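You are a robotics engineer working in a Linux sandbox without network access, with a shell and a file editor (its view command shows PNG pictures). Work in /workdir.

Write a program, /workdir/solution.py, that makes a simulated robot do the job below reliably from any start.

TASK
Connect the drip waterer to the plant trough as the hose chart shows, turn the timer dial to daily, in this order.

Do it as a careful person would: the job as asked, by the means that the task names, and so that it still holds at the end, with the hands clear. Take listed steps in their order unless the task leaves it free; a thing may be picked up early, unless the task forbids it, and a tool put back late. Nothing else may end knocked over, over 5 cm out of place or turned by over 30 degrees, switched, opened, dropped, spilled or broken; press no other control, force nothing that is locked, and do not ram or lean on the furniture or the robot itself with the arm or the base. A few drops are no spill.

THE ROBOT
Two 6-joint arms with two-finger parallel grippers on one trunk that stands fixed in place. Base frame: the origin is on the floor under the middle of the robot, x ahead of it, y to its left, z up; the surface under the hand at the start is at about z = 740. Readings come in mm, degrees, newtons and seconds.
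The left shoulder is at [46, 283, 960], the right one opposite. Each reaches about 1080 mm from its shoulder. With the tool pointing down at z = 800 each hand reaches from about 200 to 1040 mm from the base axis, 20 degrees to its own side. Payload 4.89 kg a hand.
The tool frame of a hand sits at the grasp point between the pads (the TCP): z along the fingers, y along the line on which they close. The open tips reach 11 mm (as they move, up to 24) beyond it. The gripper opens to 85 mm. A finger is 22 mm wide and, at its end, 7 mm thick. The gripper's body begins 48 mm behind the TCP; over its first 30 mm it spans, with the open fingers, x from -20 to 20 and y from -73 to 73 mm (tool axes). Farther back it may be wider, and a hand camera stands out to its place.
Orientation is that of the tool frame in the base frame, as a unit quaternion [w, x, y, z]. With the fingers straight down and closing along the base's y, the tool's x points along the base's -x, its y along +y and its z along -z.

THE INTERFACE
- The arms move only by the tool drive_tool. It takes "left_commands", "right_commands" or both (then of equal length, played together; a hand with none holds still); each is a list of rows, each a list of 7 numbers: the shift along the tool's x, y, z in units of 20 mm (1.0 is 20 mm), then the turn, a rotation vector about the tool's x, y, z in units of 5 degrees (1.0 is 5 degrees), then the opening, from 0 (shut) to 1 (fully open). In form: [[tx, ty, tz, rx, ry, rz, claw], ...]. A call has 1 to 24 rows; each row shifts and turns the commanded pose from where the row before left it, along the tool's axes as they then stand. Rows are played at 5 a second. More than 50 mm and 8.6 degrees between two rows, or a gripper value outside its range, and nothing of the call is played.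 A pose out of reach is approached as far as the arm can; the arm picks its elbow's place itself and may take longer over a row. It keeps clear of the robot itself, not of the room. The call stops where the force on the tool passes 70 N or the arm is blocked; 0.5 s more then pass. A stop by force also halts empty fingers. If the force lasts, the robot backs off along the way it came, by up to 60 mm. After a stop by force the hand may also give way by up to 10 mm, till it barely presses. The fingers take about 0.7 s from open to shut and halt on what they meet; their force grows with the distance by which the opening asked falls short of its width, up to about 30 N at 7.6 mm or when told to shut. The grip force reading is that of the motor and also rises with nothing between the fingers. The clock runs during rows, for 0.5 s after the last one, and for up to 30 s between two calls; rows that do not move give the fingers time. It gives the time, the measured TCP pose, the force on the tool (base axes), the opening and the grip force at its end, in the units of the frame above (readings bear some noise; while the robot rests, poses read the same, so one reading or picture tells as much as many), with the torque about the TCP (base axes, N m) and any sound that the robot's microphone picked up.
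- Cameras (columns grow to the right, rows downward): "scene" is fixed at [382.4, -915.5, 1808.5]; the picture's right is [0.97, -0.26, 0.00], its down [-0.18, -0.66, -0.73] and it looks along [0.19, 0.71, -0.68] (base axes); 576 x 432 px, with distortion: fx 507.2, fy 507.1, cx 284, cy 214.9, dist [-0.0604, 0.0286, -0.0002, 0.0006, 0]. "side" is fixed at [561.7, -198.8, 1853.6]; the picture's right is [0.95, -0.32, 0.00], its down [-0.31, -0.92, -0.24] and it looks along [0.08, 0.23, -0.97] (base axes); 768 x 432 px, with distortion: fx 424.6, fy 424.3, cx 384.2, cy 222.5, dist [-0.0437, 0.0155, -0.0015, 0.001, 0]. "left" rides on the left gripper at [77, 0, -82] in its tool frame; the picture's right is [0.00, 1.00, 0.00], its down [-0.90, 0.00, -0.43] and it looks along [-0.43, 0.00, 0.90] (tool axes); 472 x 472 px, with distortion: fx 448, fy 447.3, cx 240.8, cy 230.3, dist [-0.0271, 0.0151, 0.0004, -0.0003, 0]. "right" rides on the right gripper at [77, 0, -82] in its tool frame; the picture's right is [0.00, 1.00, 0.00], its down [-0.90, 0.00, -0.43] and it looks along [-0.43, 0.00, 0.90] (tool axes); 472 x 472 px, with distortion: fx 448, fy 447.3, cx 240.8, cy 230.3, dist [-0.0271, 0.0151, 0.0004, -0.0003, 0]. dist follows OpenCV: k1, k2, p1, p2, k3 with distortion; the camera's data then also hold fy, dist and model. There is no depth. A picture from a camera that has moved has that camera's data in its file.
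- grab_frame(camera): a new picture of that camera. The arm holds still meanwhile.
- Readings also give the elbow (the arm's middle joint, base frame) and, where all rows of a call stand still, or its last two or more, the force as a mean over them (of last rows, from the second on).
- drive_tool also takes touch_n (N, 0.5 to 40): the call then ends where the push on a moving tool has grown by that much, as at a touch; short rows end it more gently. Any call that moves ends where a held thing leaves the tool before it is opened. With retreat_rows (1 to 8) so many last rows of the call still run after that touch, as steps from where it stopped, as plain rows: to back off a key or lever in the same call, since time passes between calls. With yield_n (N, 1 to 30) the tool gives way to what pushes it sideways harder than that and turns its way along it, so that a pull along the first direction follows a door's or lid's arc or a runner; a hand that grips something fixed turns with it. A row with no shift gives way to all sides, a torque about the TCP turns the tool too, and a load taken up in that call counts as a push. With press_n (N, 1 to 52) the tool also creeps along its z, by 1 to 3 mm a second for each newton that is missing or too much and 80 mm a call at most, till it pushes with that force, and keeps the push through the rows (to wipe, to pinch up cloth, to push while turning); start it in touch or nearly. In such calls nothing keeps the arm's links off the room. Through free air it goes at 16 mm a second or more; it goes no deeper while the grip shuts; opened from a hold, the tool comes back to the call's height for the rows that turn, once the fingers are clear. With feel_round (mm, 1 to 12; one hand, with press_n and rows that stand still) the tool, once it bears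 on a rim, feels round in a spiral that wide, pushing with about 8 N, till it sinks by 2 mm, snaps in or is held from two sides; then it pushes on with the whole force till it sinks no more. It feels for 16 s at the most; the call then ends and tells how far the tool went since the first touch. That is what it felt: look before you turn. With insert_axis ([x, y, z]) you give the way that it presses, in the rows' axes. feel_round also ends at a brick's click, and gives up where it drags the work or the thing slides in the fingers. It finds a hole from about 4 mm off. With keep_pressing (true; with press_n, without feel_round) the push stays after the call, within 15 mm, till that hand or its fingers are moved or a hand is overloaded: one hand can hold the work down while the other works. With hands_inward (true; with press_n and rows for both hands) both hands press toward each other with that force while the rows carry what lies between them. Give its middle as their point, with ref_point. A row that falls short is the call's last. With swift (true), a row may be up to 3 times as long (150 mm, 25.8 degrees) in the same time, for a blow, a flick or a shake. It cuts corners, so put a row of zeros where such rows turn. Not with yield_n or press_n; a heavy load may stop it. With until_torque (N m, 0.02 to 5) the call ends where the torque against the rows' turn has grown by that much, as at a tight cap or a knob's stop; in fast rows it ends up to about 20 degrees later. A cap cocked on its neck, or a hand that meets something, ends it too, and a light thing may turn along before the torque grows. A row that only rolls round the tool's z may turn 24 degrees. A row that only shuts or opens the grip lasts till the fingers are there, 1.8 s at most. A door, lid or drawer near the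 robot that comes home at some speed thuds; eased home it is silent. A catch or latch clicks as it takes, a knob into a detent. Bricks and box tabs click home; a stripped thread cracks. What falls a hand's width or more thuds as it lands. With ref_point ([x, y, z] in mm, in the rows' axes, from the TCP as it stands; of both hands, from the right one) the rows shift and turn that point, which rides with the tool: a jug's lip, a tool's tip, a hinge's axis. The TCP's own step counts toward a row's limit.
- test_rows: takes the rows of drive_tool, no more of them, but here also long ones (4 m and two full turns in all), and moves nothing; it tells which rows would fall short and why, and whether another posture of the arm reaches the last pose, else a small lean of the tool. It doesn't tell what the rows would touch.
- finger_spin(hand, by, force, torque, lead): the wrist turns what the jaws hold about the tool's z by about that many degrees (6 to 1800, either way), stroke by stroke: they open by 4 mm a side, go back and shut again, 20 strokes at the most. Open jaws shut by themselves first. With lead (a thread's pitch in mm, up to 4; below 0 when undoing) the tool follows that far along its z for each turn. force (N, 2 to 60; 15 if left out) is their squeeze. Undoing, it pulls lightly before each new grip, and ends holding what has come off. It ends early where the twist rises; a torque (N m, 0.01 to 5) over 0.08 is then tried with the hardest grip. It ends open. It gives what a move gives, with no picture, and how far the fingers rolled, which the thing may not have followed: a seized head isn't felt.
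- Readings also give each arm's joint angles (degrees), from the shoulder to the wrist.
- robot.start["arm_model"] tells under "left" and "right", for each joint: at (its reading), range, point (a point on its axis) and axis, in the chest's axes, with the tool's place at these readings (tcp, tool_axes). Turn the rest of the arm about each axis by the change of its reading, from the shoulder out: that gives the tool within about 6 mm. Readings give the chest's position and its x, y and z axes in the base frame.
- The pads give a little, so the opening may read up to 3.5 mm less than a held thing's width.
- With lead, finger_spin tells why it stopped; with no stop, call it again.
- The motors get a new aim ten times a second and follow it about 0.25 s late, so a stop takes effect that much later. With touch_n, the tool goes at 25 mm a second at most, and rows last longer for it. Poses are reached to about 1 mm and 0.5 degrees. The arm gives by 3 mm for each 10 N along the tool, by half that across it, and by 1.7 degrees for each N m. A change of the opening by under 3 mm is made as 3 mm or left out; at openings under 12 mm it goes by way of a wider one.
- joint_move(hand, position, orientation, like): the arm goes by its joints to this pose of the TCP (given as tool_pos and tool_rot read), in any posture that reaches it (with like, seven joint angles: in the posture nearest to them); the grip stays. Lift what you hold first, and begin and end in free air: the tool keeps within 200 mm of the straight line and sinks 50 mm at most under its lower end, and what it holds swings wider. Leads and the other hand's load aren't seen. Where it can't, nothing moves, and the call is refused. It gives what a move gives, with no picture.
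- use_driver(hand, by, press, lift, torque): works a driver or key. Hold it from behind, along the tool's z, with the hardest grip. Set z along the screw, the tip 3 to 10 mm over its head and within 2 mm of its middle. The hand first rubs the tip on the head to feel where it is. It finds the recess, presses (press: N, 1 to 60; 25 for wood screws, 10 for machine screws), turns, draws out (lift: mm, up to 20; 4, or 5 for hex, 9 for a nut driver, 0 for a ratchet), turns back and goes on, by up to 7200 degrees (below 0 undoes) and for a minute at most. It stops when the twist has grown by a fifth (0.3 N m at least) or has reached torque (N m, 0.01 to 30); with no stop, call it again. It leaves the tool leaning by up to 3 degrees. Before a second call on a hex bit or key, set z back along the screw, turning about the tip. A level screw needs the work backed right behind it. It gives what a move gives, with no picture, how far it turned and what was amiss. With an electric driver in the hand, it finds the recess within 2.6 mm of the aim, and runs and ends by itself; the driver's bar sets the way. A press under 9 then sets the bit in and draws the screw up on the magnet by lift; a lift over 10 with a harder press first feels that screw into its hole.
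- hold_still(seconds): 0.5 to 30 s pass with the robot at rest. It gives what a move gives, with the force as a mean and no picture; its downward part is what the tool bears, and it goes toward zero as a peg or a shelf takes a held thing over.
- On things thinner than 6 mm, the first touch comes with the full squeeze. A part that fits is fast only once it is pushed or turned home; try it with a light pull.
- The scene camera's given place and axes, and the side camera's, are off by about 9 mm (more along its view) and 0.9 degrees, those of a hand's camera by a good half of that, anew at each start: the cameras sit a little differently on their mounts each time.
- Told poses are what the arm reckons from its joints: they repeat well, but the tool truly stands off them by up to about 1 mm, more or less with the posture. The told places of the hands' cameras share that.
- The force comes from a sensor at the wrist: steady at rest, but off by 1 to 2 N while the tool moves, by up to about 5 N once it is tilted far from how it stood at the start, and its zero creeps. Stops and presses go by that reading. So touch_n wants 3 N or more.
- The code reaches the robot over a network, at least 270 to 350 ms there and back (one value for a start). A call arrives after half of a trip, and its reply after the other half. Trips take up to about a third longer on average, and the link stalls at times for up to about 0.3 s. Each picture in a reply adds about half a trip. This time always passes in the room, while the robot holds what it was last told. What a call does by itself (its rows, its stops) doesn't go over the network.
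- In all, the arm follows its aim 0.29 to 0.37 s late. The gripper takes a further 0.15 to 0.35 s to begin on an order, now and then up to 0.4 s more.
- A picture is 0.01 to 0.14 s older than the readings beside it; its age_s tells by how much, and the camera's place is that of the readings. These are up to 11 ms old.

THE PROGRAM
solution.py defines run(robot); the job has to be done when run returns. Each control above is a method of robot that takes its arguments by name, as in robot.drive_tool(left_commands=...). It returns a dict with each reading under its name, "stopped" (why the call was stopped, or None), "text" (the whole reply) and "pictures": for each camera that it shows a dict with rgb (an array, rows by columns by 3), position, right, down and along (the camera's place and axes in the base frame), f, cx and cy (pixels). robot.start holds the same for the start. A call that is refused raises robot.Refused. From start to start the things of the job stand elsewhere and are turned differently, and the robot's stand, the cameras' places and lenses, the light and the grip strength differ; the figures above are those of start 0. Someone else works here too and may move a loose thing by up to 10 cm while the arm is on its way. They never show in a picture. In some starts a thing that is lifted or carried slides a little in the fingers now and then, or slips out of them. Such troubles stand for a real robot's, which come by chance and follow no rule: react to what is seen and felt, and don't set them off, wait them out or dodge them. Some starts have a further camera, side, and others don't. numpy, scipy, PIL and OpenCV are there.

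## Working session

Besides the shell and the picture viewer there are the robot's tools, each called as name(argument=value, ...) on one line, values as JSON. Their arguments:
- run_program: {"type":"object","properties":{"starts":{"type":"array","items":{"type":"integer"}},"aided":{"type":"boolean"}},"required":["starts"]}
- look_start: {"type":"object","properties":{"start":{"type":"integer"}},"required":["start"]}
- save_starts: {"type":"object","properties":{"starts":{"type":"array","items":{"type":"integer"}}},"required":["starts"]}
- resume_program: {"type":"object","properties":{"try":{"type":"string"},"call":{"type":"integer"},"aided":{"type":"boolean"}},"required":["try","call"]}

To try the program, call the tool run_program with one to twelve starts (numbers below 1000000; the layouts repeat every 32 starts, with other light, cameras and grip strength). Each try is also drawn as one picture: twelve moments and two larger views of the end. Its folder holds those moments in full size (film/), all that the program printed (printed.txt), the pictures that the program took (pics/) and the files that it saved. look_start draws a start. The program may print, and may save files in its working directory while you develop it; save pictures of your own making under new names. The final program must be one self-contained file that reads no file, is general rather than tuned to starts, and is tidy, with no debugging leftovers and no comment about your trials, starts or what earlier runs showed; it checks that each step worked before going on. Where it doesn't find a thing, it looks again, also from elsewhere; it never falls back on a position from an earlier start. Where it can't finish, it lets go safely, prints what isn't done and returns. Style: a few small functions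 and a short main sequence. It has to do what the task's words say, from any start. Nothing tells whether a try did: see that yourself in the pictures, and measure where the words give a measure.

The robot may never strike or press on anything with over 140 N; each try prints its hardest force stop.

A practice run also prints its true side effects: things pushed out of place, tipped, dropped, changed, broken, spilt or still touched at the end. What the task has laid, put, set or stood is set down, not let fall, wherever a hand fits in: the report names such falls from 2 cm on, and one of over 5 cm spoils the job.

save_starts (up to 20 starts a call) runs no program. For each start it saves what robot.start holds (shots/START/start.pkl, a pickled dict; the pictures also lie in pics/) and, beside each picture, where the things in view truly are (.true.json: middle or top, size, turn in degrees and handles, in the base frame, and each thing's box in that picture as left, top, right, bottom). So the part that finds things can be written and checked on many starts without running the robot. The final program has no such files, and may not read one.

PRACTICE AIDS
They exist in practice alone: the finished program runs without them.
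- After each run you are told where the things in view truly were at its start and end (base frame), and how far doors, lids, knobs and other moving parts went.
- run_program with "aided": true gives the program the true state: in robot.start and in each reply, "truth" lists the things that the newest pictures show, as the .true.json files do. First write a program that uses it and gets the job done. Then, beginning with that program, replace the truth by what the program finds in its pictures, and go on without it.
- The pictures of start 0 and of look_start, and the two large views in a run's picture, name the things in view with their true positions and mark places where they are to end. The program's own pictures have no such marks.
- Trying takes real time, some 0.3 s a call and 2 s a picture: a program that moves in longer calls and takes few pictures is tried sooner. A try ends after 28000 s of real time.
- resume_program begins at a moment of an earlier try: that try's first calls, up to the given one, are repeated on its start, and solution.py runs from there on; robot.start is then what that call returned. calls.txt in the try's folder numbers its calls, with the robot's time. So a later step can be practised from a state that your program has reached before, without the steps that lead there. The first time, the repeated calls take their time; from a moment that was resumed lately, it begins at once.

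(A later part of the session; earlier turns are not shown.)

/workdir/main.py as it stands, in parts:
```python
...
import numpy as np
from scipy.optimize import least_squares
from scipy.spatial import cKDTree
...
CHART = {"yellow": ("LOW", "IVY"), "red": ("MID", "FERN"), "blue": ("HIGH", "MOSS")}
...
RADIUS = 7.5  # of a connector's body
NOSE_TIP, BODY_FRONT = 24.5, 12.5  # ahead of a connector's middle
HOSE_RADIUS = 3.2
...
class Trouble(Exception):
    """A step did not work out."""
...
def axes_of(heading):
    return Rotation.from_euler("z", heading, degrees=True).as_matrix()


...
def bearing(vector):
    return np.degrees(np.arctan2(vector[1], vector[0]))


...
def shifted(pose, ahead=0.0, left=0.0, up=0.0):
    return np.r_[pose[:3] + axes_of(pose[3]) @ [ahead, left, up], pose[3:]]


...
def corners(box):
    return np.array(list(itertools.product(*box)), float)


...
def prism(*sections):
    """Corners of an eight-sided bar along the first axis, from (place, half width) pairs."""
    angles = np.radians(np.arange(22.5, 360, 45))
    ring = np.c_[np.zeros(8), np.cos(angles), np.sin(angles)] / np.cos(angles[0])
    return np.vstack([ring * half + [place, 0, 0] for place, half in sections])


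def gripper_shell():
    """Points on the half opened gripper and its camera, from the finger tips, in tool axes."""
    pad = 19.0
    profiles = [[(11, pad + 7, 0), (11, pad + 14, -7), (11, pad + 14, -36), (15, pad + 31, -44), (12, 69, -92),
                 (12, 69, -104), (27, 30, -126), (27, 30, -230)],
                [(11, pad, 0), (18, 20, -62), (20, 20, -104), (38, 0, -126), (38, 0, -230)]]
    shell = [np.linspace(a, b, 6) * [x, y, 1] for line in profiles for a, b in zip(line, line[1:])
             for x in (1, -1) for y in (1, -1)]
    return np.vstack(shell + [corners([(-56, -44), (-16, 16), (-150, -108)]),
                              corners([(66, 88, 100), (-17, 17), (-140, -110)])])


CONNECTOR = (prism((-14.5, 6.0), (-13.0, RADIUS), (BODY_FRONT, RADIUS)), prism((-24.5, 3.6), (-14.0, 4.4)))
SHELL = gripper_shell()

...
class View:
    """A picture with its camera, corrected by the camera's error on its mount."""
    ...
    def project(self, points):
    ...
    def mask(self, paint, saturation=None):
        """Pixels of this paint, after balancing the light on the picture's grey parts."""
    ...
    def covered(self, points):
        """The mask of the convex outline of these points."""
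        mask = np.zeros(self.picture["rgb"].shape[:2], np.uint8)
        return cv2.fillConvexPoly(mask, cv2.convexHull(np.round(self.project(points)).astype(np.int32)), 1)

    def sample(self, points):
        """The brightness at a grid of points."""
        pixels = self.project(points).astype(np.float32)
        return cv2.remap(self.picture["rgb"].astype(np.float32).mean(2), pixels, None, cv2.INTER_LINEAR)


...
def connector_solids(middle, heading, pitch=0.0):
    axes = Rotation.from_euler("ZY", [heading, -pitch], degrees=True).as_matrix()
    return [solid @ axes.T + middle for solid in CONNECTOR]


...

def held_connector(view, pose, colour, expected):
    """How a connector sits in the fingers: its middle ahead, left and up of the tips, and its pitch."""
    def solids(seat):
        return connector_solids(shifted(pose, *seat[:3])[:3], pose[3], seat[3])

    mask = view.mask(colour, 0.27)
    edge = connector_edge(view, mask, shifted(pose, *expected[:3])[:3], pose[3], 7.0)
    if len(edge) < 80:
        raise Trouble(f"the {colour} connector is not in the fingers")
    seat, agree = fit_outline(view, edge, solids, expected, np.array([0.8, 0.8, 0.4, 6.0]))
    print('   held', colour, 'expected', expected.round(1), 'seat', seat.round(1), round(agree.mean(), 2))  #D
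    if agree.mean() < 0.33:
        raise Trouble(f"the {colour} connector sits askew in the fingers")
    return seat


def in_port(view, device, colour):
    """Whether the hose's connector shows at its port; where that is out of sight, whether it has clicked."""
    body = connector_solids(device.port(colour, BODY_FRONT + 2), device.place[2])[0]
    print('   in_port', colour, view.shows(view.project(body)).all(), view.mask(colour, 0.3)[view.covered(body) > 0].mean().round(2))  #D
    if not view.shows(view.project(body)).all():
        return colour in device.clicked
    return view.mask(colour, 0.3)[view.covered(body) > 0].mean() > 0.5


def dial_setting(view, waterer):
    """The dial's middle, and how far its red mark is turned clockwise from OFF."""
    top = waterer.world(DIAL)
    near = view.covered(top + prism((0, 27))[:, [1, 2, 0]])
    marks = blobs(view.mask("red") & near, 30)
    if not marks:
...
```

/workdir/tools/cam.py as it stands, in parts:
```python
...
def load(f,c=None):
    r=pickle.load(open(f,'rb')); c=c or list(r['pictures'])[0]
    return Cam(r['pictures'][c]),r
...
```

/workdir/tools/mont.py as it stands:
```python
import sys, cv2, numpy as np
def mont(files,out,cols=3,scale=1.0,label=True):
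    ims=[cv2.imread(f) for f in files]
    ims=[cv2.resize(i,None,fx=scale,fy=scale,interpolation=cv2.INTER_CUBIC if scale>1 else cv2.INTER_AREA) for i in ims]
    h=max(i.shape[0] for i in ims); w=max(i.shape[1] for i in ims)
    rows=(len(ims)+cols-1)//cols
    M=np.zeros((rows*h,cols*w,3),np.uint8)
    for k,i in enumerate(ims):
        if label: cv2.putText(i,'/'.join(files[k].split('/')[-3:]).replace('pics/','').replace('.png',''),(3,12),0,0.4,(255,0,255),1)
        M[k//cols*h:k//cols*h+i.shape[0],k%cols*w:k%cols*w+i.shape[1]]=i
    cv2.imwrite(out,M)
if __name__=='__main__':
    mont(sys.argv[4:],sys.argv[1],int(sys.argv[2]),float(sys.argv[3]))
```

View /workdir/view/a.png

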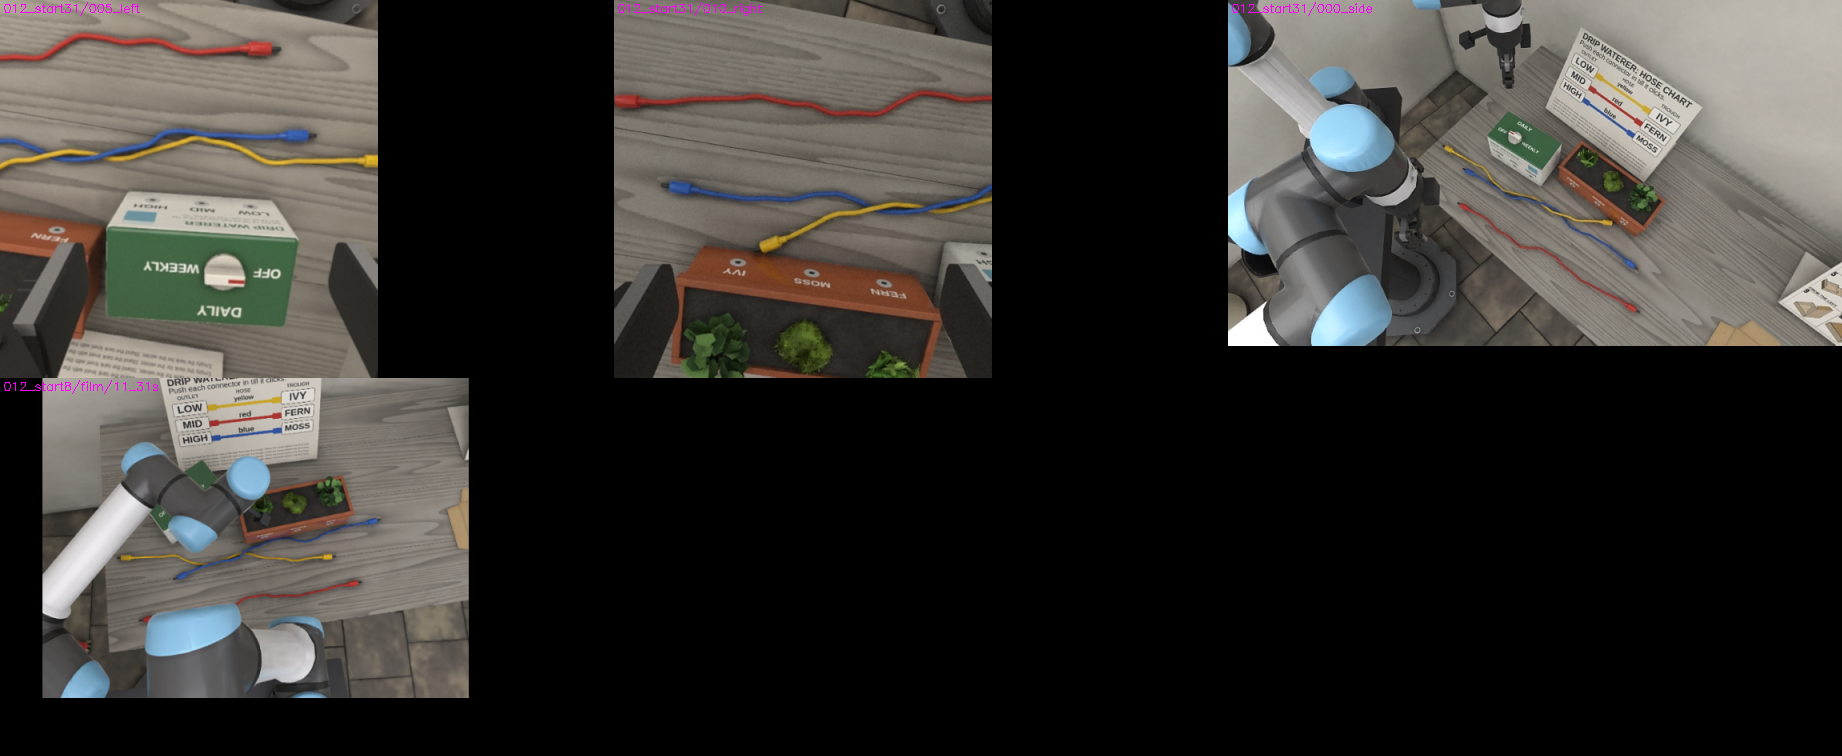

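```bash
cd /workdir && cat tools/pics.py; cat tools/dbg_held.py; P=runs/012_start13/pics; python3 tools/mont.py view/a.png 4 1.0 $P/147_right.png $P/149_right.png $P/190_right.png $P/193_right.png $P/265_right.png $P/267_right.png $P/337_right.png $P/378_right.png
```

```text
import json,cv2,numpy as np
def pic(f):
    p=json.load(open(f.replace('.png','.json'))); p['rgb']=cv2.imread(f)[...,::-1].copy(); return p
import sys; sys.path[:0]=['.','tools']
from main import *; from pics import pic
np.set_printoptions(precision=2,suppress=True,linewidth=170)
def pose_of(p):
    R=np.array([p['right'],p['down'],p['along']]); c,s=np.cos(np.radians(25.5)),np.sin(np.radians(25.5))
    y=R[0]; z=c*R[2]-s*R[1]; x=np.cross(y,z)
    tcp=np.array(p['position'])-77*x+82*z; h=bearing(y)-90
    return np.r_[tcp+24*z,h,np.degrees(np.arcsin(z@axes_of(h)[:,0]))]
if __name__=='__main__':
  mount=np.array([-6.22,1.58,-7.46,0.07,-0.18,0.16]); ims=[]
  for n,c,pitch in (('078','yellow',0),('056','blue',0),('255','red',-6.5),('257','red',-6.5),('260','red',-3.2)):
    p=pic(f'runs/007_start31/pics/{n}_left.png'); v=View(p,mount,0); pose=pose_of(p); print(n,pose)
    K=5; x0,y0,w,h=220,245,76,135
    im=cv2.resize(p['rgb'][y0:y0+h,x0:x0+w,::-1],None,fx=K,fy=K,interpolation=cv2.INTER_CUBIC)
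    im=(255*(im/255.)**.7).astype(np.uint8); im2=im.copy()
    seat=held_connector(v,pose,c,np.array([2.3,0,3.5,0]),(1,1,.5,8))
    S=connector_solids(shifted(pose,*seat[:3])[:3],pose[3],seat[3])
    ax=Rotation.from_euler("ZY",[pose[3],-seat[3]],degrees=True).as_matrix()
    S.append(prism((12.5,2.75),(24.5,2.75))@ax.T+shifted(pose,*seat[:3])[:3])
    for s in S: cv2.polylines(im2,[cv2.convexHull(np.round((v.project(s)-[x0,y0]+.5)*K).astype(np.int32))],True,(255,255,0),1)
    for e in blobs(v.mask(c,.27),20):
        for q in e: cv2.circle(im2,tuple(np.round((q-[x0,y0]+.5)*K).astype(int)),1,(255,0,255))
    ims.append(np.vstack([im,im2]))
  cv2.imwrite('view/a.png',np.hstack(ims))
```

View /workdir/view/a.png

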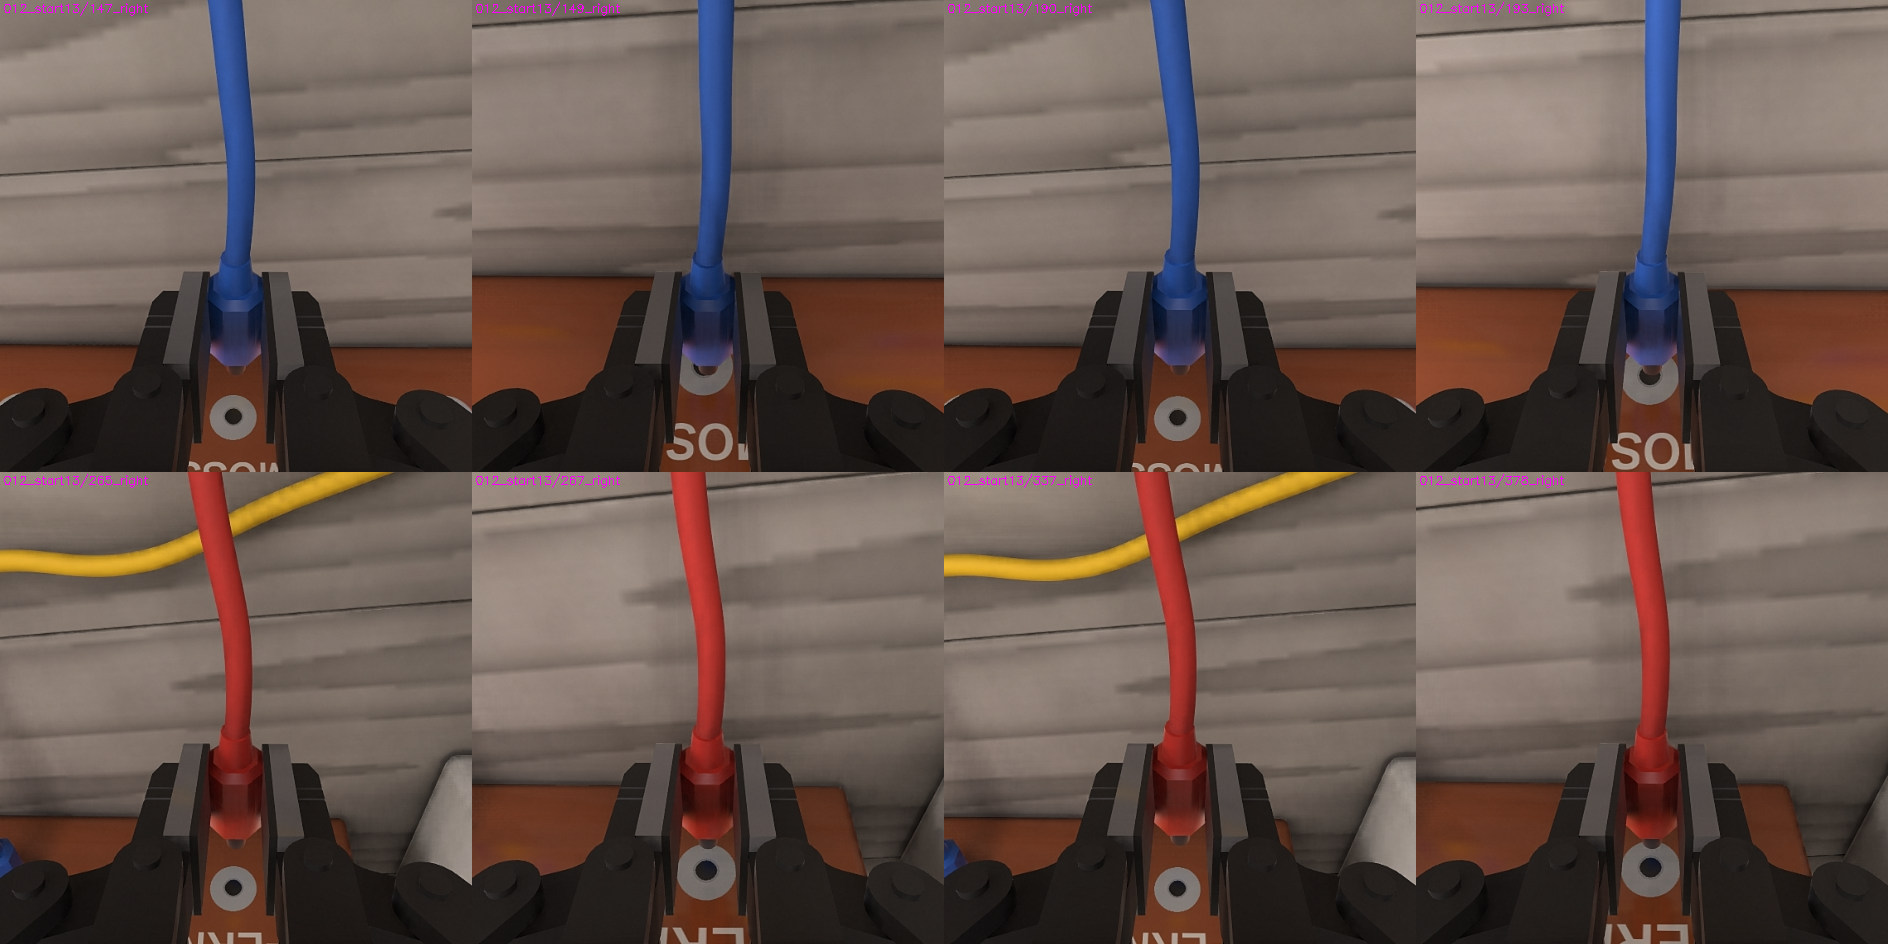

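```bash
cd /workdir && cat > /tmp/z.py <<'E'
import sys; sys.path[:0]=['.','tools']
import cv2,numpy as np
fs=sys.argv[1:]; ims=[]
for f in fs:
    rgb=cv2.imread(f); K=6; x0,y0,w,h=198,238,76,150
    im=cv2.resize(rgb[y0:y0+h,x0:x0+w],None,fx=K,fy=K,interpolation=cv2.INTER_CUBIC)
    ims.append((255*(im/255.)**.6).astype(np.uint8))
cv2.imwrite('view/a.png',np.hstack(ims))
E
P=runs/012_start13/pics; python3 /tmp/z.py $P/147_right.png $P/337_right.png $P/235_right.png $P/082_right.png
```

```text
(no output)
```

View /workdir/view/a.png

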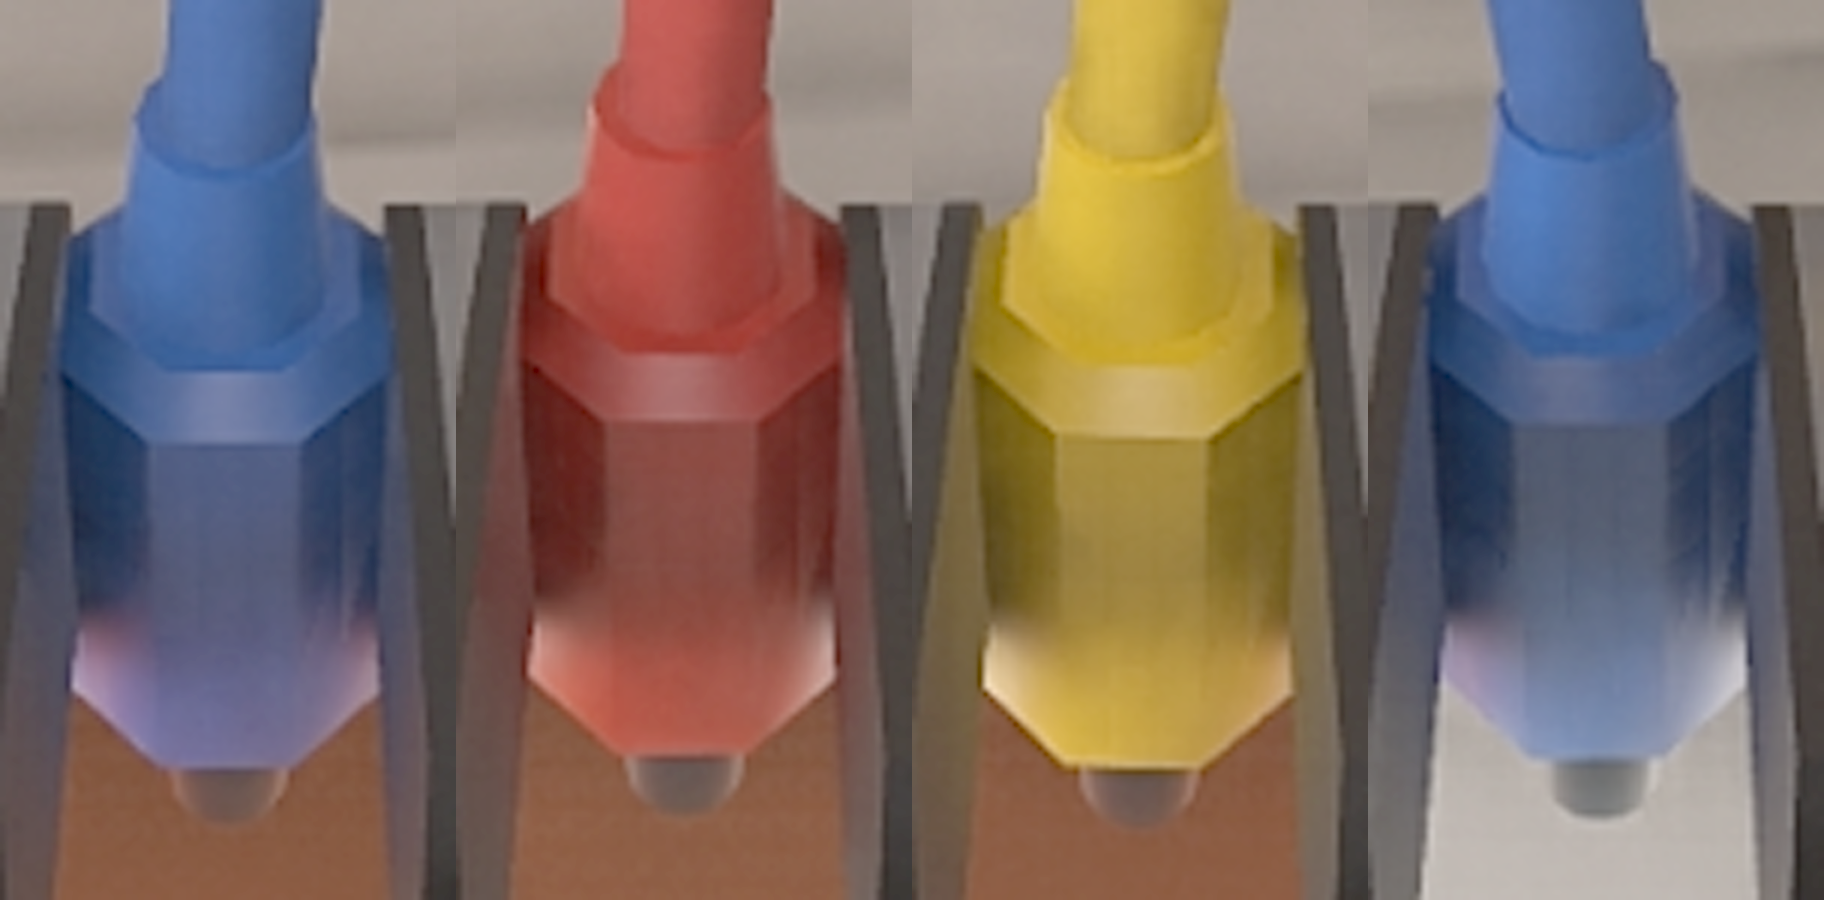

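```bash
cd /workdir && cat > tools/aimset.py <<'E'
"""all aiming pictures of the runs: (file, view, pose, colour)"""
import sys,re,glob,json; sys.path[:0]=['.','tools']
from main import *; from pics import pic
def pose_of(p):
    R=np.array([p['right'],p['down'],p['along']]); c,s=np.cos(np.radians(25.5)),np.sin(np.radians(25.5))
    y=R[0]; z=c*R[2]-s*R[1]; x=np.cross(y,z)
    tcp=np.array(p['position'])-77*x+82*z; h=bearing(y)-90
    return np.r_[tcp+24*z,h,np.degrees(np.arcsin(z@axes_of(h)[:,0]))]
def calib(run):
    txt=open(f'runs/{run}/printed.txt').read()
    return {m[0]:np.array([float(x) for x in m[1].split()]) for m in re.findall(r'CALIB (\w+) \[([^\]]*)\]',txt)}
def aims(run,cal_run=None):
    cal=calib(cal_run or run); out=[]
    for f in sorted(glob.glob(f'runs/{run}/pics/*.png')):
        side=f.split('_')[-1][:-4]
        if side not in cal: continue
        j=json.load(open(f[:-4]+'.json'))
        if j['position'][2]-740>140: continue
        p=pic(f); pose=pose_of(p); v=View(p,cal[side][:6],0)
        if not 765<pose[2]<797: continue
        body=v.covered(connector_solids(shifted(pose,2.5,0,3.8)[:3],pose[3])[0])>0
        fill={c:v.mask(c,.27)[body].mean() for c in CHART}; c=max(fill,key=fill.get)
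        if fill[c]>.3: out.append((f,v,pose,c))
    return out
E
cat > /tmp/dims.py <<'E'
import sys; sys.path[:0]=['.','tools']
from aimset import *
from scipy.optimize import minimize
np.set_printoptions(precision=2,suppress=True,linewidth=170)
def arc(x,half,angles): 
    a=np.radians(angles); return np.c_[np.full(len(a),x),np.sin(a)*half,np.cos(a)*half]
def octa(x,half): return arc(x,half/np.cos(np.radians(22.5)),[-67.5,-22.5,22.5,67.5])
def grad(v):
    rgb=cv2.GaussianBlur(np.sqrt(v.picture['rgb'].astype(np.float32)),(0,0),0.7)
    return cv2.Sobel(rgb,-1,1,0)/8,cv2.Sobel(rgb,-1,0,1)/8
from scipy.ndimage import map_coordinates
def resp(v,g,pose,seat,line):
    ax=Rotation.from_euler("ZY",[pose[3],-seat[3]],degrees=True).as_matrix()
    px=v.project(line@ax.T+shifted(pose,*seat[:3])[:3]); r=[]
    for a,b in zip(px,px[1:]):
        q=a+np.linspace(.15,.85,8)[:,None]*(b-a); n=(b-a)[::-1]*[1,-1]/np.linalg.norm(b-a)
        r.append(np.linalg.norm([np.mean(sum(n[k]*map_coordinates(g[k][...,ch],q.T[::-1],order=2,prefilter=False) for k in (0,1))) for ch in range(3)]))
    return np.array(r)
if __name__=='__main__':
  for run in ('007_start0','007_start4','007_start17','012_start13'):
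    for f,v,pose,c in aims(run)[:8:2]:
        g=grad(v); res=[]
        seat=np.array([2.5,0.3,3.8,0])
        best=max(((resp(v,g,pose,np.r_[a,0.3,3.8,0],octa(12.5,7.5)).sum()+resp(v,g,pose,np.r_[a,0.3,3.8,0],octa(-12.5,7.5)).sum(),a) for a in np.arange(-2,7,.25)))
        seat[0]=best[1]
        r=minimize(lambda s:-resp(v,g,pose,np.r_[s,3.8,0],octa(12.5,7.5)).sum(),seat[:2],method='Nelder-Mead',options=dict(initial_simplex=seat[:2]+np.r_[np.zeros((1,2)),.2*np.eye(2)])); seat[:2]=r.x
        out=[]
        for name,mk,x0 in (('crease',lambda x:octa(x,7.5),-12.5),('face',lambda x:octa(x,5.7),-14.5),('rim',lambda x:arc(x,3.9,[-60,-20,20,60]),-24.5),('nose',lambda x:arc(x,2.75,[-60,-20,20,60]),24.5)):
            xs=x0+np.arange(-1.6,1.6,.05); rs=[resp(v,g,pose,seat,mk(x)).sum() for x in xs]; out.append(f'{name} {xs[np.argmax(rs)]:.2f} ({max(rs):.2f})')
        ys=np.arange(2.5,4,.02); rs=[sum(resp(v,g,pose,seat,np.array([[-12,s*y,7.5],[4,s*y,7.5]])).sum() for s in (1,-1)) for y in ys]
        print(f[5:],c,pose[4].round(1),seat[:2],round(-r.fun,2),*out,'top',ys[np.argmax(rs)].round(2),round(max(rs),2))
E
python3 /tmp/dims.py
```

```text
007_start0/pics/075_left.png blue 15.1 [1.03 0.47] 1.8 crease -11.45 (1.66) face -13.65 (1.40) rim -23.65 (0.82) nose 25.60 (3.86) top 3.66 0.27
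007_start0/pics/114_left.png yellow 14.7 [ 0.74 -0.15] 3.32 crease -11.35 (3.90) face -13.60 (2.28) rim -23.25 (1.12) nose 25.45 (4.98) top 3.12 1.2
007_start0/pics/135_left.png red 15.1 [1.53 0.45] 1.77 crease -11.25 (1.84) face -13.80 (1.44) rim -23.65 (0.92) nose 25.70 (4.25) top 3.8 0.8
007_start0/pics/161_right.png yellow 25.2 [ 0.96 -0.07] 5.52 crease -11.60 (1.67) face -13.60 (1.95) rim -24.00 (0.97) nose 26.05 (4.67) top 2.96 0.49
007_start4/pics/073_right.png blue 15.2 [3.08 0.43] 1.84 crease -11.90 (1.68) face -14.10 (1.46) rim -24.50 (0.79) nose 25.35 (4.68) top 3.86 0.87
007_start4/pics/095_right.png yellow 15.1 [ 5.19 -0.26] 3.41 crease -12.30 (3.17) face -14.60 (1.83) rim -24.65 (1.69) nose 25.90 (5.02) top 3.26 1.34
007_start4/pics/116_right.png red 15.2 [3.54 0.06] 2.16 crease -11.95 (2.16) face -14.25 (1.65) rim -22.95 (0.83) nose 25.55 (4.28) top 3.12 1.0
007_start4/pics/160_right.png yellow 15.1 [ 2.93 -0.26] 6.63 crease -12.05 (4.21) face -14.35 (2.07) rim -24.35 (1.21) nose 25.55 (1.42) top 3.22 1.34
007_start17/pics/127_left.png blue 15.3 [1.25 0.65] 2.25 crease -11.65 (2.84) face -13.85 (1.91) rim -24.15 (0.95) nose 25.85 (3.96) top 3.7 1.1
007_start17/pics/147_left.png yellow 15.3 [-0.02  0.29] 3.84 crease -11.25 (4.54) face -13.40 (2.05) rim -23.20 (1.40) nose 25.55 (3.72) top 3.14 1.74
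007_start17/pics/167_left.png red 14.9 [1.29 0.45] 2.5 crease -11.30 (2.89) face -13.40 (1.89) rim -23.30 (0.89) nose 25.40 (2.30) top 3.52 1.0
007_start17/pics/191_right.png yellow 15.1 [4.59 0.5 ] 5.36 crease -11.95 (2.90) face -14.40 (1.95) rim -24.60 (1.20) nose 22.90 (1.35) top 3.98 0.57
012_start13/pics/056_right.png yellow 15.2 [5.07 0.35] 4.11 crease -12.45 (3.22) face -14.65 (1.89) rim -25.15 (1.23) nose 25.90 (5.36) top 3.32 1.19
012_start13/pics/082_right.png blue 14.9 [4.9  0.67] 2.27 crease -11.35 (1.67) face -14.25 (1.14) rim -23.10 (0.97) nose 25.70 (5.24) top 3.62 0.87
012_start13/pics/105_right.png red 14.8 [ 4.44 -0.04] 2.25 crease -12.10 (3.09) face -14.40 (1.94) rim -23.65 (1.59) nose 25.85 (3.79) top 3.42 1.09
012_start13/pics/147_right.png blue 14.8 [5.8  0.25] 5.37 crease -11.75 (3.58) face -14.05 (1.79) rim -23.20 (1.06) nose 25.10 (1.14) top 3.26 1.28
```

```bash
cd /workdir && ls shots | tr '\n' ' '; python3 - <<'E'
import re
s=open('tools/aimset.py').read()
a=s.index('def pose_of'); b=s.index('def calib')
s=s[:a]+'''import pickle
def rig(run,side):
    st=pickle.load(open(f"shots/{int(run.split('start')[1])%32}/start.pkl",'rb')); p=json.load(open(f'runs/{run}/pics/000_{side}.json'))
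    st=pickle.load(open(f"shots/{int(run.split('start')[1])}/start.pkl",'rb')); p=st['pictures'][side]
    T=Rotation.from_quat(np.roll(st[side+'_tool_rot'],-1)).as_matrix()
    return (np.array(p['position'])-st[side+'_tool_pos'])@T, np.array([p['right'],p['down'],p['along']])@T
def pose_of(p,rig):
    T=np.array([p['right'],p['down'],p['along']]).T@rig[1]; tcp=np.array(p['position'])-T@rig[0]
    h=bearing(T[:,1])-90; z=T[:,2]
    return np.r_[tcp+24*z,h,np.degrees(np.arcsin(z@axes_of(h)[:,0]))]
'''+s[b:]
s=s.replace("pose=pose_of(p);","pose=pose_of(p,rig(cal_run or run,side));").replace("""; p=json.load(open(f'runs/{run}/pics/000_{side}.json'))
""","\n")
open('tools/aimset.py','w').write(s)
E
python3 - <<'E'
import sys; sys.path[:0]=['/workdir','/workdir/tools']
from aimset import *
for r in ('007_start0','007_start4','007_start17','012_start13','007_start31'):
    for s in ('left','right'): a,b=rig(r,s); print(r,s,a.round(1),b[2].round(3))
E
python3 /tmp/dims.py
```

```text
0 1 10 11 12 13 14 15 16 17 18 19 2 20 21 22 23 24 25 26 27 28 29 3 30 31 4 5 6 7 8 9 007_start0 left [ 77.1   0.2 -82.1] [-0.43  -0.001  0.903]
007_start0 right [ 77.9   0.1 -80.5] [-0.43  -0.001  0.903]
007_start4 left [ 77.3  -0.2 -82. ] [-0.43  -0.     0.903]
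007_start4 right [ 76.1  -0.7 -80.5] [-0.43   0.001  0.903]
007_start17 left [ 76.8   0.3 -81.8] [-0.429  0.001  0.903]
007_start17 right [ 77.5  -0.6 -80.7] [-0.429 -0.001  0.903]
012_start13 left [ 77.   -0.2 -82. ] [-0.431 -0.     0.903]
012_start13 right [ 78.3   0.4 -80.2] [-0.43   0.     0.903]
007_start31 left [ 76.9  -0.2 -81.8] [-0.43   0.     0.903]
007_start31 right [ 77.1  -1.1 -80.9] [-0.431  0.     0.903]
007_start0/pics/075_left.png blue 15.2 [0.97 0.48] 1.8 crease -11.45 (1.69) face -13.65 (1.41) rim -23.65 (0.83) nose 25.60 (3.85) top 3.7 0.27
007_start0/pics/114_left.png yellow 14.7 [ 0.66 -0.14] 3.32 crease -11.40 (3.88) face -13.60 (2.29) rim -23.25 (1.11) nose 25.45 (4.99) top 3.12 1.18
007_start0/pics/135_left.png red 15.1 [1.46 0.46] 1.77 crease -11.30 (1.86) face -13.80 (1.45) rim -23.70 (0.95) nose 25.70 (4.23) top 3.8 0.81
007_start0/pics/161_right.png yellow 25.2 [-3.81 -0.14] 5.54 crease -10.95 (1.61) face -12.95 (1.93) rim -22.95 (0.87) nose 26.05 (4.48) top 2.88 0.54
007_start4/pics/073_right.png blue 15.3 [ 2.36 -0.08] 1.85 crease -11.45 (1.62) face -13.65 (1.45) rim -23.85 (0.78) nose 25.30 (4.63) top 3.78 0.9
007_start4/pics/095_right.png yellow 15.1 [ 4.44 -0.75] 3.42 crease -11.95 (3.06) face -14.15 (1.88) rim -24.00 (1.66) nose 25.80 (5.04) top 3.2 1.42
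007_start4/pics/116_right.png red 15.2 [ 2.78 -0.46] 2.23 crease -11.55 (2.10) face -13.75 (1.68) rim -23.55 (0.79) nose 25.45 (4.24) top 3.08 1.06
007_start4/pics/160_right.png yellow 15.2 [ 2.19 -0.76] 6.65 crease -11.65 (4.12) face -13.90 (2.10) rim -23.70 (1.18) nose 25.45 (1.41) top 3.18 1.36
007_start17/pics/127_left.png blue 15.4 [0.85 1.07] 2.25 crease -11.55 (2.80) face -13.75 (1.91) rim -23.95 (0.95) nose 25.80 (3.97) top 3.7 1.11
007_start17/pics/147_left.png yellow 15.4 [-0.43  0.71] 3.86 crease -11.15 (4.49) face -13.30 (2.03) rim -23.05 (1.35) nose 25.55 (3.71) top 3.14 1.73
007_start17/pics/167_left.png red 15.0 [0.88 0.88] 2.52 crease -11.15 (2.83) face -13.30 (1.88) rim -23.10 (0.88) nose 25.35 (2.28) top 3.52 1.0
007_start17/pics/191_right.png yellow 15.2 [ 1.59 -0.28] 5.36 crease -11.40 (2.85) face -13.70 (2.00) rim -23.60 (1.18) nose 22.90 (1.36) top 3.98 0.67
012_start13/pics/056_right.png yellow 15.2 [0.83 0.85] 4.22 crease -11.70 (2.99) face -13.75 (1.91) rim -23.85 (1.18) nose 25.75 (5.30) top 3.24 1.2
012_start13/pics/082_right.png blue 14.9 [0.69 1.11] 2.29 crease -10.95 (1.68) face -13.30 (1.16) rim -22.95 (0.94) nose 25.60 (5.26) top 3.48 0.94
012_start13/pics/105_right.png red 14.8 [0.39 0.9 ] 2.31 crease -11.60 (2.28) face -13.60 (1.64) rim -22.95 (1.04) nose 25.60 (4.76) top 3.24 1.17
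012_start13/pics/147_right.png blue 14.9 [1.56 0.76] 5.42 crease -11.00 (3.38) face -13.15 (1.86) rim -22.95 (0.92) nose 25.10 (1.14) top 3.16 1.38
```

```bash
cd /workdir && grep -e 'held [ybr]' -e CALIB runs/007_start0/printed.txt | cut -c1-150; grep -e 'held [ybr]' -e CALIB runs/007_start4/printed.txt | cut -c1-150 | head -8; cat runs/007_start0/pics/161_right.json; echo; cat runs/007_start0/pics/000_right.json; echo;  cat shots/0/pics/000_right.json; python3 - <<'E'
import pickle
st=pickle.load(open('/workdir/shots/0/start.pkl','rb')); print({k:v for k,v in st['pictures']['right'].items() if k!='rgb'}); print(st['right_tool_pos'],st['right_tool_rot']); print(st['text'][:1500])
E
```

```text
CALIB left [ -1.55   1.39  -6.29   0.18   0.6    0.01 667.47 175.87   1.17] was [665.4 183.4   1. ] 11 rms 0.1
CALIB right [  -3.24   -1.6   -12.84    0.51    0.02   -0.46  656.41 -113.69    4.6 ] was [ 657.3 -113.     5. ] 12 rms 0.155
   held blue expected [3.1 0.  2.9 0. ] seat [ 2.7  0.1  2.9 -0. ] 0.62
   held blue expected [ 2.7  0.1  2.9 -0. ] seat [ 2.5 -0.5  2.7 -1.7] 0.61
   held blue expected [ 2.4 -0.5  2.8  0. ] seat [ 2.5 -0.2  3.  -0.2] 0.59
   held yellow expected [2.1 0.  3.1 0. ] seat [1.9 0.  3.1 0.3] 0.59
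   held yellow expected [1.9 0.  3.1 0.3] seat [ 2.1  0.1  3.4 -0.9] 0.63
   held yellow expected [2.  0.1 3.4 0. ] seat [ 1.9  0.   3.4 -0.5] 0.68
   held red expected [1.9 0.  3.8 0. ] seat [ 1.9 -0.2  3.8 -0.4] 0.71
   held red expected [ 1.9 -0.2  3.8 -0.4] seat [ 2.  -0.2  3.8 -2.8] 0.69
   held red expected [ 1.8 -0.2  3.9  0. ] seat [ 1.6 -0.1  3.7  0. ] 0.66
   held yellow expected [2.8 0.  1.8 0. ] seat [ 2.4 -1.1  1.7 -0.2] 0.5
   held yellow expected [ 2.4 -1.1  1.7 -0.2] seat [ 2.4 -0.2  1.8 -0.7] 0.59
   held yellow expected [ 2.3 -0.2  1.9  0. ] seat [2.3 0.1 1.9 0.3] 0.56
   held blue expected [2.6 0.  2.9 0. ] seat [ 2.2 -1.   2.9 -0.5] 0.64
   held blue expected [ 2.2 -1.   2.9 -0.5] seat [ 1.9  0.3  2.4 -3.7] 0.47
   held blue expected [1.7 0.3 2.5 0. ] seat [ 1.7  0.3  2.6 -0.4] 0.51
   held red expected [2.7 0.  3.1 0. ] seat [ 2.6 -0.6  3.2 -0.2] 0.71
   held red expected [ 2.6 -0.6  3.2 -0.2] seat [ 2.4 -0.2  3.  -0.4] 0.58
   held red expected [ 2.4 -0.2  3.1  0. ] seat [2.4 0.  3.  0.2] 0.56
CALIB left [   3.69    3.75    2.96    0.26   -0.23    0.12  580.92 -208.89    4.21] was [ 568.2 -211.2    4.9] 12 rms 0.115
CALIB right [   2.41    6.24  -13.15    0.19   -0.39   -0.11  583.62 -498.09   -5.3 ] was [ 578.2 -497.    -5.3] 10 rms 0.055
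   held blue expected [2.7 0.  2.9 0. ] seat [ 2.2 -0.6  2.9  0. ] 0.64
   held blue expected [ 2.2 -0.6  2.9  0. ] seat [ 2.6 -1.   3.4  0.7] 0.63
   held blue expected [ 2.7 -1.   3.4  0. ] seat [ 2.7 -1.1  3.3 -1.7] 0.64
   held yellow expected [2.5 0.  3.9 0. ] seat [ 3.  -0.6  4.   1.7] 0.52
   held yellow expected [ 3.  -0.6  4.   1.7] seat [ 3.2 -1.1  4.4  1.4] 0.61
   held yellow expected [ 3.3 -1.1  4.3  0. ] seat [ 3.3 -1.1  4.2 -1.2] 0.64
{"position": [461.7, -224.7, 853.4], "right": [-0.0815, 0.9966, 0.0016], "down": [0.6316, 0.0504, 0.7736], "along": [0.771, 0.0641, -0.6337], "f": 448.0, "cx": 240.8, "cy": 230.3, "fy": 447.3, "dist": [-0.0271, 0.0151, 0.0004, -0.0003, 0], "model": "radial", "age_s": 0.047}
{"position": [450.8, -186.1, 1239.7], "right": [0.0006, 1.0, -0.0003], "down": [0.903, -0.0005, 0.4296], "along": [0.4296, -0.0006, -0.903], "f": 448.0, "cx": 240.8, "cy": 230.3, "fy": 447.3, "dist": [-0.0271, 0.0151, 0.0004, -0.0003, 0], "model": "radial", "age_s": 0.046}
{"position": [450.8, -186.1, 1239.7], "right": [0.0006, 1.0, -0.0003], "down": [0.903, -0.0005, 0.4296], "along": [0.4296, -0.0006, -0.903], "f": 448.0, "cx": 240.8, "cy": 230.3, "fy": 447.3, "dist": [-0.0271, 0.0151, 0.0004, -0.0003, 0], "model": "radial", "age_s": 0.046}{'position': array([ 450.8, -186.1, 1239.7]), 'right': array([ 6.e-04,  1.e+00, -3.e-04]), 'down': array([ 9.030e-01, -5.000e-04,  4.296e-01]), 'along': array([ 4.296e-01, -6.000e-04, -9.030e-01]), 'f': 448.0, 'cx': 240.8, 'cy': 230.3, 'fy': 447.3, 'dist': array([-0.0271,  0.0151,  0.0004, -0.0003,  0.    ]), 'model': 'radial', 'age_s': 0.046}
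[528.7, -186.2, 1159.2] [0.0, 0.0, 1.0, 0.0]
clock: 0.0
left_tool_pos: [507.6, 238.0, 1233.1]
left_tool_rot: [0.0, 0.0, 1.0, 0.0]
left_wrist_force: [0.0, 0.0, 0.0]
left_ft_torque: [0.0, 0.0, 0.0]
left_grip_width: 85.1
left_grip_force: 0.1
left_joint angles: [6.0, -2.3, 0.0, 79.0, 76.7, 90.0, 6.0]
left_elbow: [42.0, 414.9, 1384.8]
right_tool_pos: [528.7, -186.2, 1159.2]
right_tool_rot: [0.0, 0.0, 1.0, 0.0]
right_wrist_force: [0.0, 0.0, 0.0]
right_ft_torque: [0.0, 0.0, 0.0]
right_grip_width: 85.1
right_grip_force: 0.1
right_joint angles: [11.7, 2.0, 0.0, 85.6, 87.6, 90.0, 11.7]
right_elbow: [73.1, -410.1, 1384.7]
chest position: [-0.0, -0.0, 959.8]
chest axes: [[1.0, 0.0, 0.0], [0.0, 1.0, 0.0], [0.0, 0.0, 1.0]]
```

```bash
cd /workdir && python3 - <<'E'
s=open('main.py').read()
a=s.index('def held_connector'); b=s.index('def in_port')
s=s[:a]+'''def held_connector(view, pose, colour, expected):
    """How a connector sits in the fingers: its middle ahead, left and up of the tips, and its pitch.

    It is fitted by the contrast across its edges, as its glossy sides mirror the colours round it."""
    image = cv2.GaussianBlur(np.sqrt(view.picture["rgb"].astype(np.float32)), (0, 0), 0.6)

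    def fit(seats):
        seats = np.atleast_2d(seats)
        pitched = Rotation.from_euler("y", -seats[:, 3:], degrees=True).as_matrix()
        points = np.einsum("sij,epj->sepi", pitched, EDGES) + seats[:, None, None, :3]
        pixels = view.project(points @ axes_of(pose[3]).T + pose[:3])
        across = (pixels[:, :, -1:] - pixels[:, :, :1])[..., ::-1] * [1, -1]
        across /= np.linalg.norm(across, axis=-1, keepdims=True)
        sides = [cv2.remap(image, side.reshape(len(seats), -1, 2).astype(np.float32), None, cv2.INTER_LINEAR)
                 for side in (pixels + across, pixels - across)]
        contrast = np.linalg.norm((sides[0] - sides[1]).reshape(*pixels.shape[:3], 3).mean(2), axis=-1)
        return np.log1p(contrast).mean(1) - (((seats - expected) / [40, 15, 10, 150]) ** 2).sum(1)

    grid = corners([np.arange(-8, 8, 0.25), np.arange(-1.5, 2, 0.5), [0], np.arange(-18, 19, 2)]) + expected
    start = grid[np.argmax(fit(grid))]
    simplex = start + np.vstack([np.zeros(4), np.diag([0.3, 0.3, 0.3, 1.0])])
    best = minimize(lambda seat: -fit(seat)[0], start, method="Nelder-Mead", options={"initial_simplex": simplex})
    body = connector_solids(shifted(pose, *best.x[:3])[:3], pose[3], best.x[3])[0]
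    print('   held', colour, 'expected', expected.round(1), 'seat', best.x.round(1), round(-best.fun, 2), round(float(np.median(fit(grid))), 2), view.fill(colour, body).round(2))  #D
    if view.fill(colour, body) < 0.45 or -best.fun < 0.45:
        raise Trouble(f"the {colour} connector does not sit straight in the fingers")
    return best.x


'''+s[b:]
s=s.replace('''    def sample(self, points):''','''    def fill(self, paint, points):
        """The share of the outline of these points that shows the paint, if only palely."""
        covered = self.covered(points)
        return (self.mask(paint, 0.3) & covered).sum() / max(covered.sum(), 1)

    def sample(self, points):''')
s=s.replace("from scipy.optimize import least_squares","from scipy.optimize import least_squares, minimize")
s=s.replace('''def gripper_shell():''','''def connector_edges():
    """Rows of points on the edges of a connector that show from above and behind."""
    rings = prism((NOSE_TIP, 2.75), (BODY_FRONT, RADIUS), (-11.5, RADIUS), (-13.5, 5.6), (-23.5, 3.9)).reshape(-1, 8, 3)
    ends = [(ring[i], ring[i + 1]) for ring in rings for i in range(3)] + list(zip(rings[1, :4], rings[2, :4]))
    return np.array([np.linspace(a, b, 11)[2:-2] for a, b in ends])


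def gripper_shell():''')
s=s.replace("SHELL = gripper_shell()","EDGES, SHELL = connector_edges(), gripper_shell()").replace("NOSE_TIP, BODY_FRONT = 24.5, 12.5","NOSE_TIP, BODY_FRONT = 25.5, 12.5")
open('main.py','w').write(s)
s=open('tools/aimset.py').read()
s=s.replace("pose=pose_of(p,rig(cal_run or run,side));","pose=pose_of(p,(np.array([77,0,-82.]),np.array([[0,1,0],[-.903,0,-.43],[-.43,0,.903]])));")
open('tools/aimset.py','w').write(s)
E
cat > /tmp/ev.py <<'E'
import sys,time; sys.path[:0]=['.','tools']
from aimset import *
np.set_printoptions(precision=2,suppress=True,linewidth=170)
for run in sys.argv[1:]:
    for f,v,pose,c in aims(run):
        t=time.time(); print(f[5:].replace('/pics',''),pose[4].round(1),end='')
        try: held_connector(v,pose,c,np.array([2.5,0,3.6,0]))
        except Trouble as e: print('      ',e)
print(time.time()-t)
E
python3 /tmp/ev.py 012_start13 007_start31 | sed 's/expected \[2.5 0.  3.6 0. \]//'
```

```text
012_start13/056_right.png 15.3   held yellow  seat [4.9 0.1 3.4 1. ] 0.97 0.37 0.97
012_start13/059_right.png 17.3   held yellow  seat [5.  0.2 3.5 3.5] 0.95 0.39 0.97
012_start13/082_right.png 14.9   held blue  seat [4.6 0.1 3.7 0.4] 0.86 0.34 0.93
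012_start13/084_right.png 17.5   held blue  seat [5.1 0.  3.4 3.3] 0.84 0.35 0.96
012_start13/105_right.png 14.8   held red  seat [4.1 0.1 3.7 0.7] 0.86 0.33 0.93
012_start13/107_right.png 18.4   held red  seat [4.8 0.  3.6 5.2] 0.88 0.36 0.93
012_start13/147_right.png 14.9   held blue  seat [ 5.6  0.3  3.6 -0. ] 0.83 0.32 0.81
012_start13/149_right.png 26.4   held blue  seat [ 7.1  0.2  3.6 12.1] 0.93 0.33 0.86
012_start13/169_right.png 15.3   held blue  seat [4.8 0.3 3.6 1. ] 0.87 0.33 0.81
012_start13/171_right.png 27.2   held blue  seat [ 6.1  0.2  3.6 13.1] 0.94 0.32 0.86
012_start13/190_right.png 15.1   held blue  seat [5.4 0.3 3.5 1.5] 0.84 0.32 0.83
012_start13/193_right.png 22.4   held blue  seat [5.9 0.2 3.6 8.4] 0.84 0.35 0.86
012_start13/197_right.png 19.1   held blue  seat [5.6 0.1 3.6 5.7] 0.93 0.33 0.82
012_start13/202_right.png 22.8   held blue  seat [6.3 0.2 3.4 8.9] 0.91 0.34 0.84
012_start13/206_right.png 16.4   held blue  seat [5.6 0.3 3.4 2.1] 0.96 0.33 0.79
012_start13/210_right.png 19.9   held blue  seat [5.9 0.3 3.4 5.9] 0.83 0.33 0.81
012_start13/215_right.png 24.2   held blue  seat [ 6.   0.2  3.7 10.9] 0.85 0.34 0.84
012_start13/235_right.png 15.4   held yellow  seat [5.5 0.2 3.6 1.8] 1.01 0.36 0.97
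012_start13/237_right.png 16.6   held yellow  seat [5.6 0.2 3.6 2.4] 1.12 0.39 0.97
012_start13/242_right.png 18.3   held yellow  seat [5.8 0.2 3.6 4. ] 1.06 0.39 0.97
012_start13/246_right.png 20.4   held yellow  seat [6.1 0.2 3.6 5.9] 1.09 0.39 0.98
012_start13/265_right.png 14.9   held red  seat [6.  0.2 3.8 0.7] 0.86 0.33 0.97
012_start13/267_right.png 15.4   held red  seat [6.4 0.2 3.5 1.2] 1.02 0.35 0.94
012_start13/271_right.png 8.8   held red  seat [ 5.9  0.2  3.6 -5.6] 0.83 0.31 0.93
012_start13/292_right.png 15.3   held red  seat [6.2 0.3 3.7 1.3] 0.88 0.34 0.96
012_start13/294_right.png 6.1   held red  seat [ 5.6  0.2  3.7 -7.8] 0.84 0.29 0.92
012_start13/315_right.png 15.1   held red  seat [6.2 0.2 3.7 1. ] 0.86 0.33 0.97
012_start13/317_right.png 16.0   held red  seat [6.5 0.3 3.5 1.3] 1.0 0.35 0.94
012_start13/337_right.png 15.0   held red  seat [4.5 0.3 3.6 0.7] 0.87 0.33 0.95
012_start13/357_right.png 15.3   held red  seat [5.9 0.3 3.6 1.1] 0.89 0.34 0.97
012_start13/376_right.png 14.9   held red  seat [6.1 0.2 3.5 1.2] 0.88 0.33 0.97
012_start13/378_right.png 15.5   held red  seat [6.1 0.2 3.5 1.6] 1.03 0.35 0.93
007_start31/056_left.png 14.5   held blue  seat [ 1.5 -0.   3.6 -0.1] 0.74 0.34 0.89
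007_start31/078_left.png 15.2   held yellow  seat [ 1.3 -0.   3.4  0.2] 0.88 0.38 0.93
007_start31/080_left.png 15.6   held yellow  seat [ 1.1 -0.   3.6  0.5] 0.84 0.41 0.93
007_start31/125_right.png 15.6   held blue  seat [2.9 0.1 3.4 0.6] 0.77 0.33 0.91
007_start31/127_right.png 17.1   held blue  seat [ 7.4  0.1  3.6 16.1] 0.73 0.35 0.82
007_start31/184_left.png 15.1   held red  seat [ 1.8 -0.1  3.5  0.3] 0.74 0.35 0.86
007_start31/257_left.png 15.0   held red  seat [ 2.8  0.1  3.8 -5.8] 0.64 0.33 0.85
007_start31/260_left.png 18.1   held red  seat [ 9.5  0.1  3.4 11.7] 0.66 0.36 0.72
007_start31/300_left.png 15.2   held red  seat [ 1.8 -0.1  3.6 -0.8] 0.7 0.35 0.85
007_start31/302_left.png 16.2   held red  seat [ 7.6 -0.1  3.5 14.5] 0.73 0.38 0.75
0.3868277072906494
```

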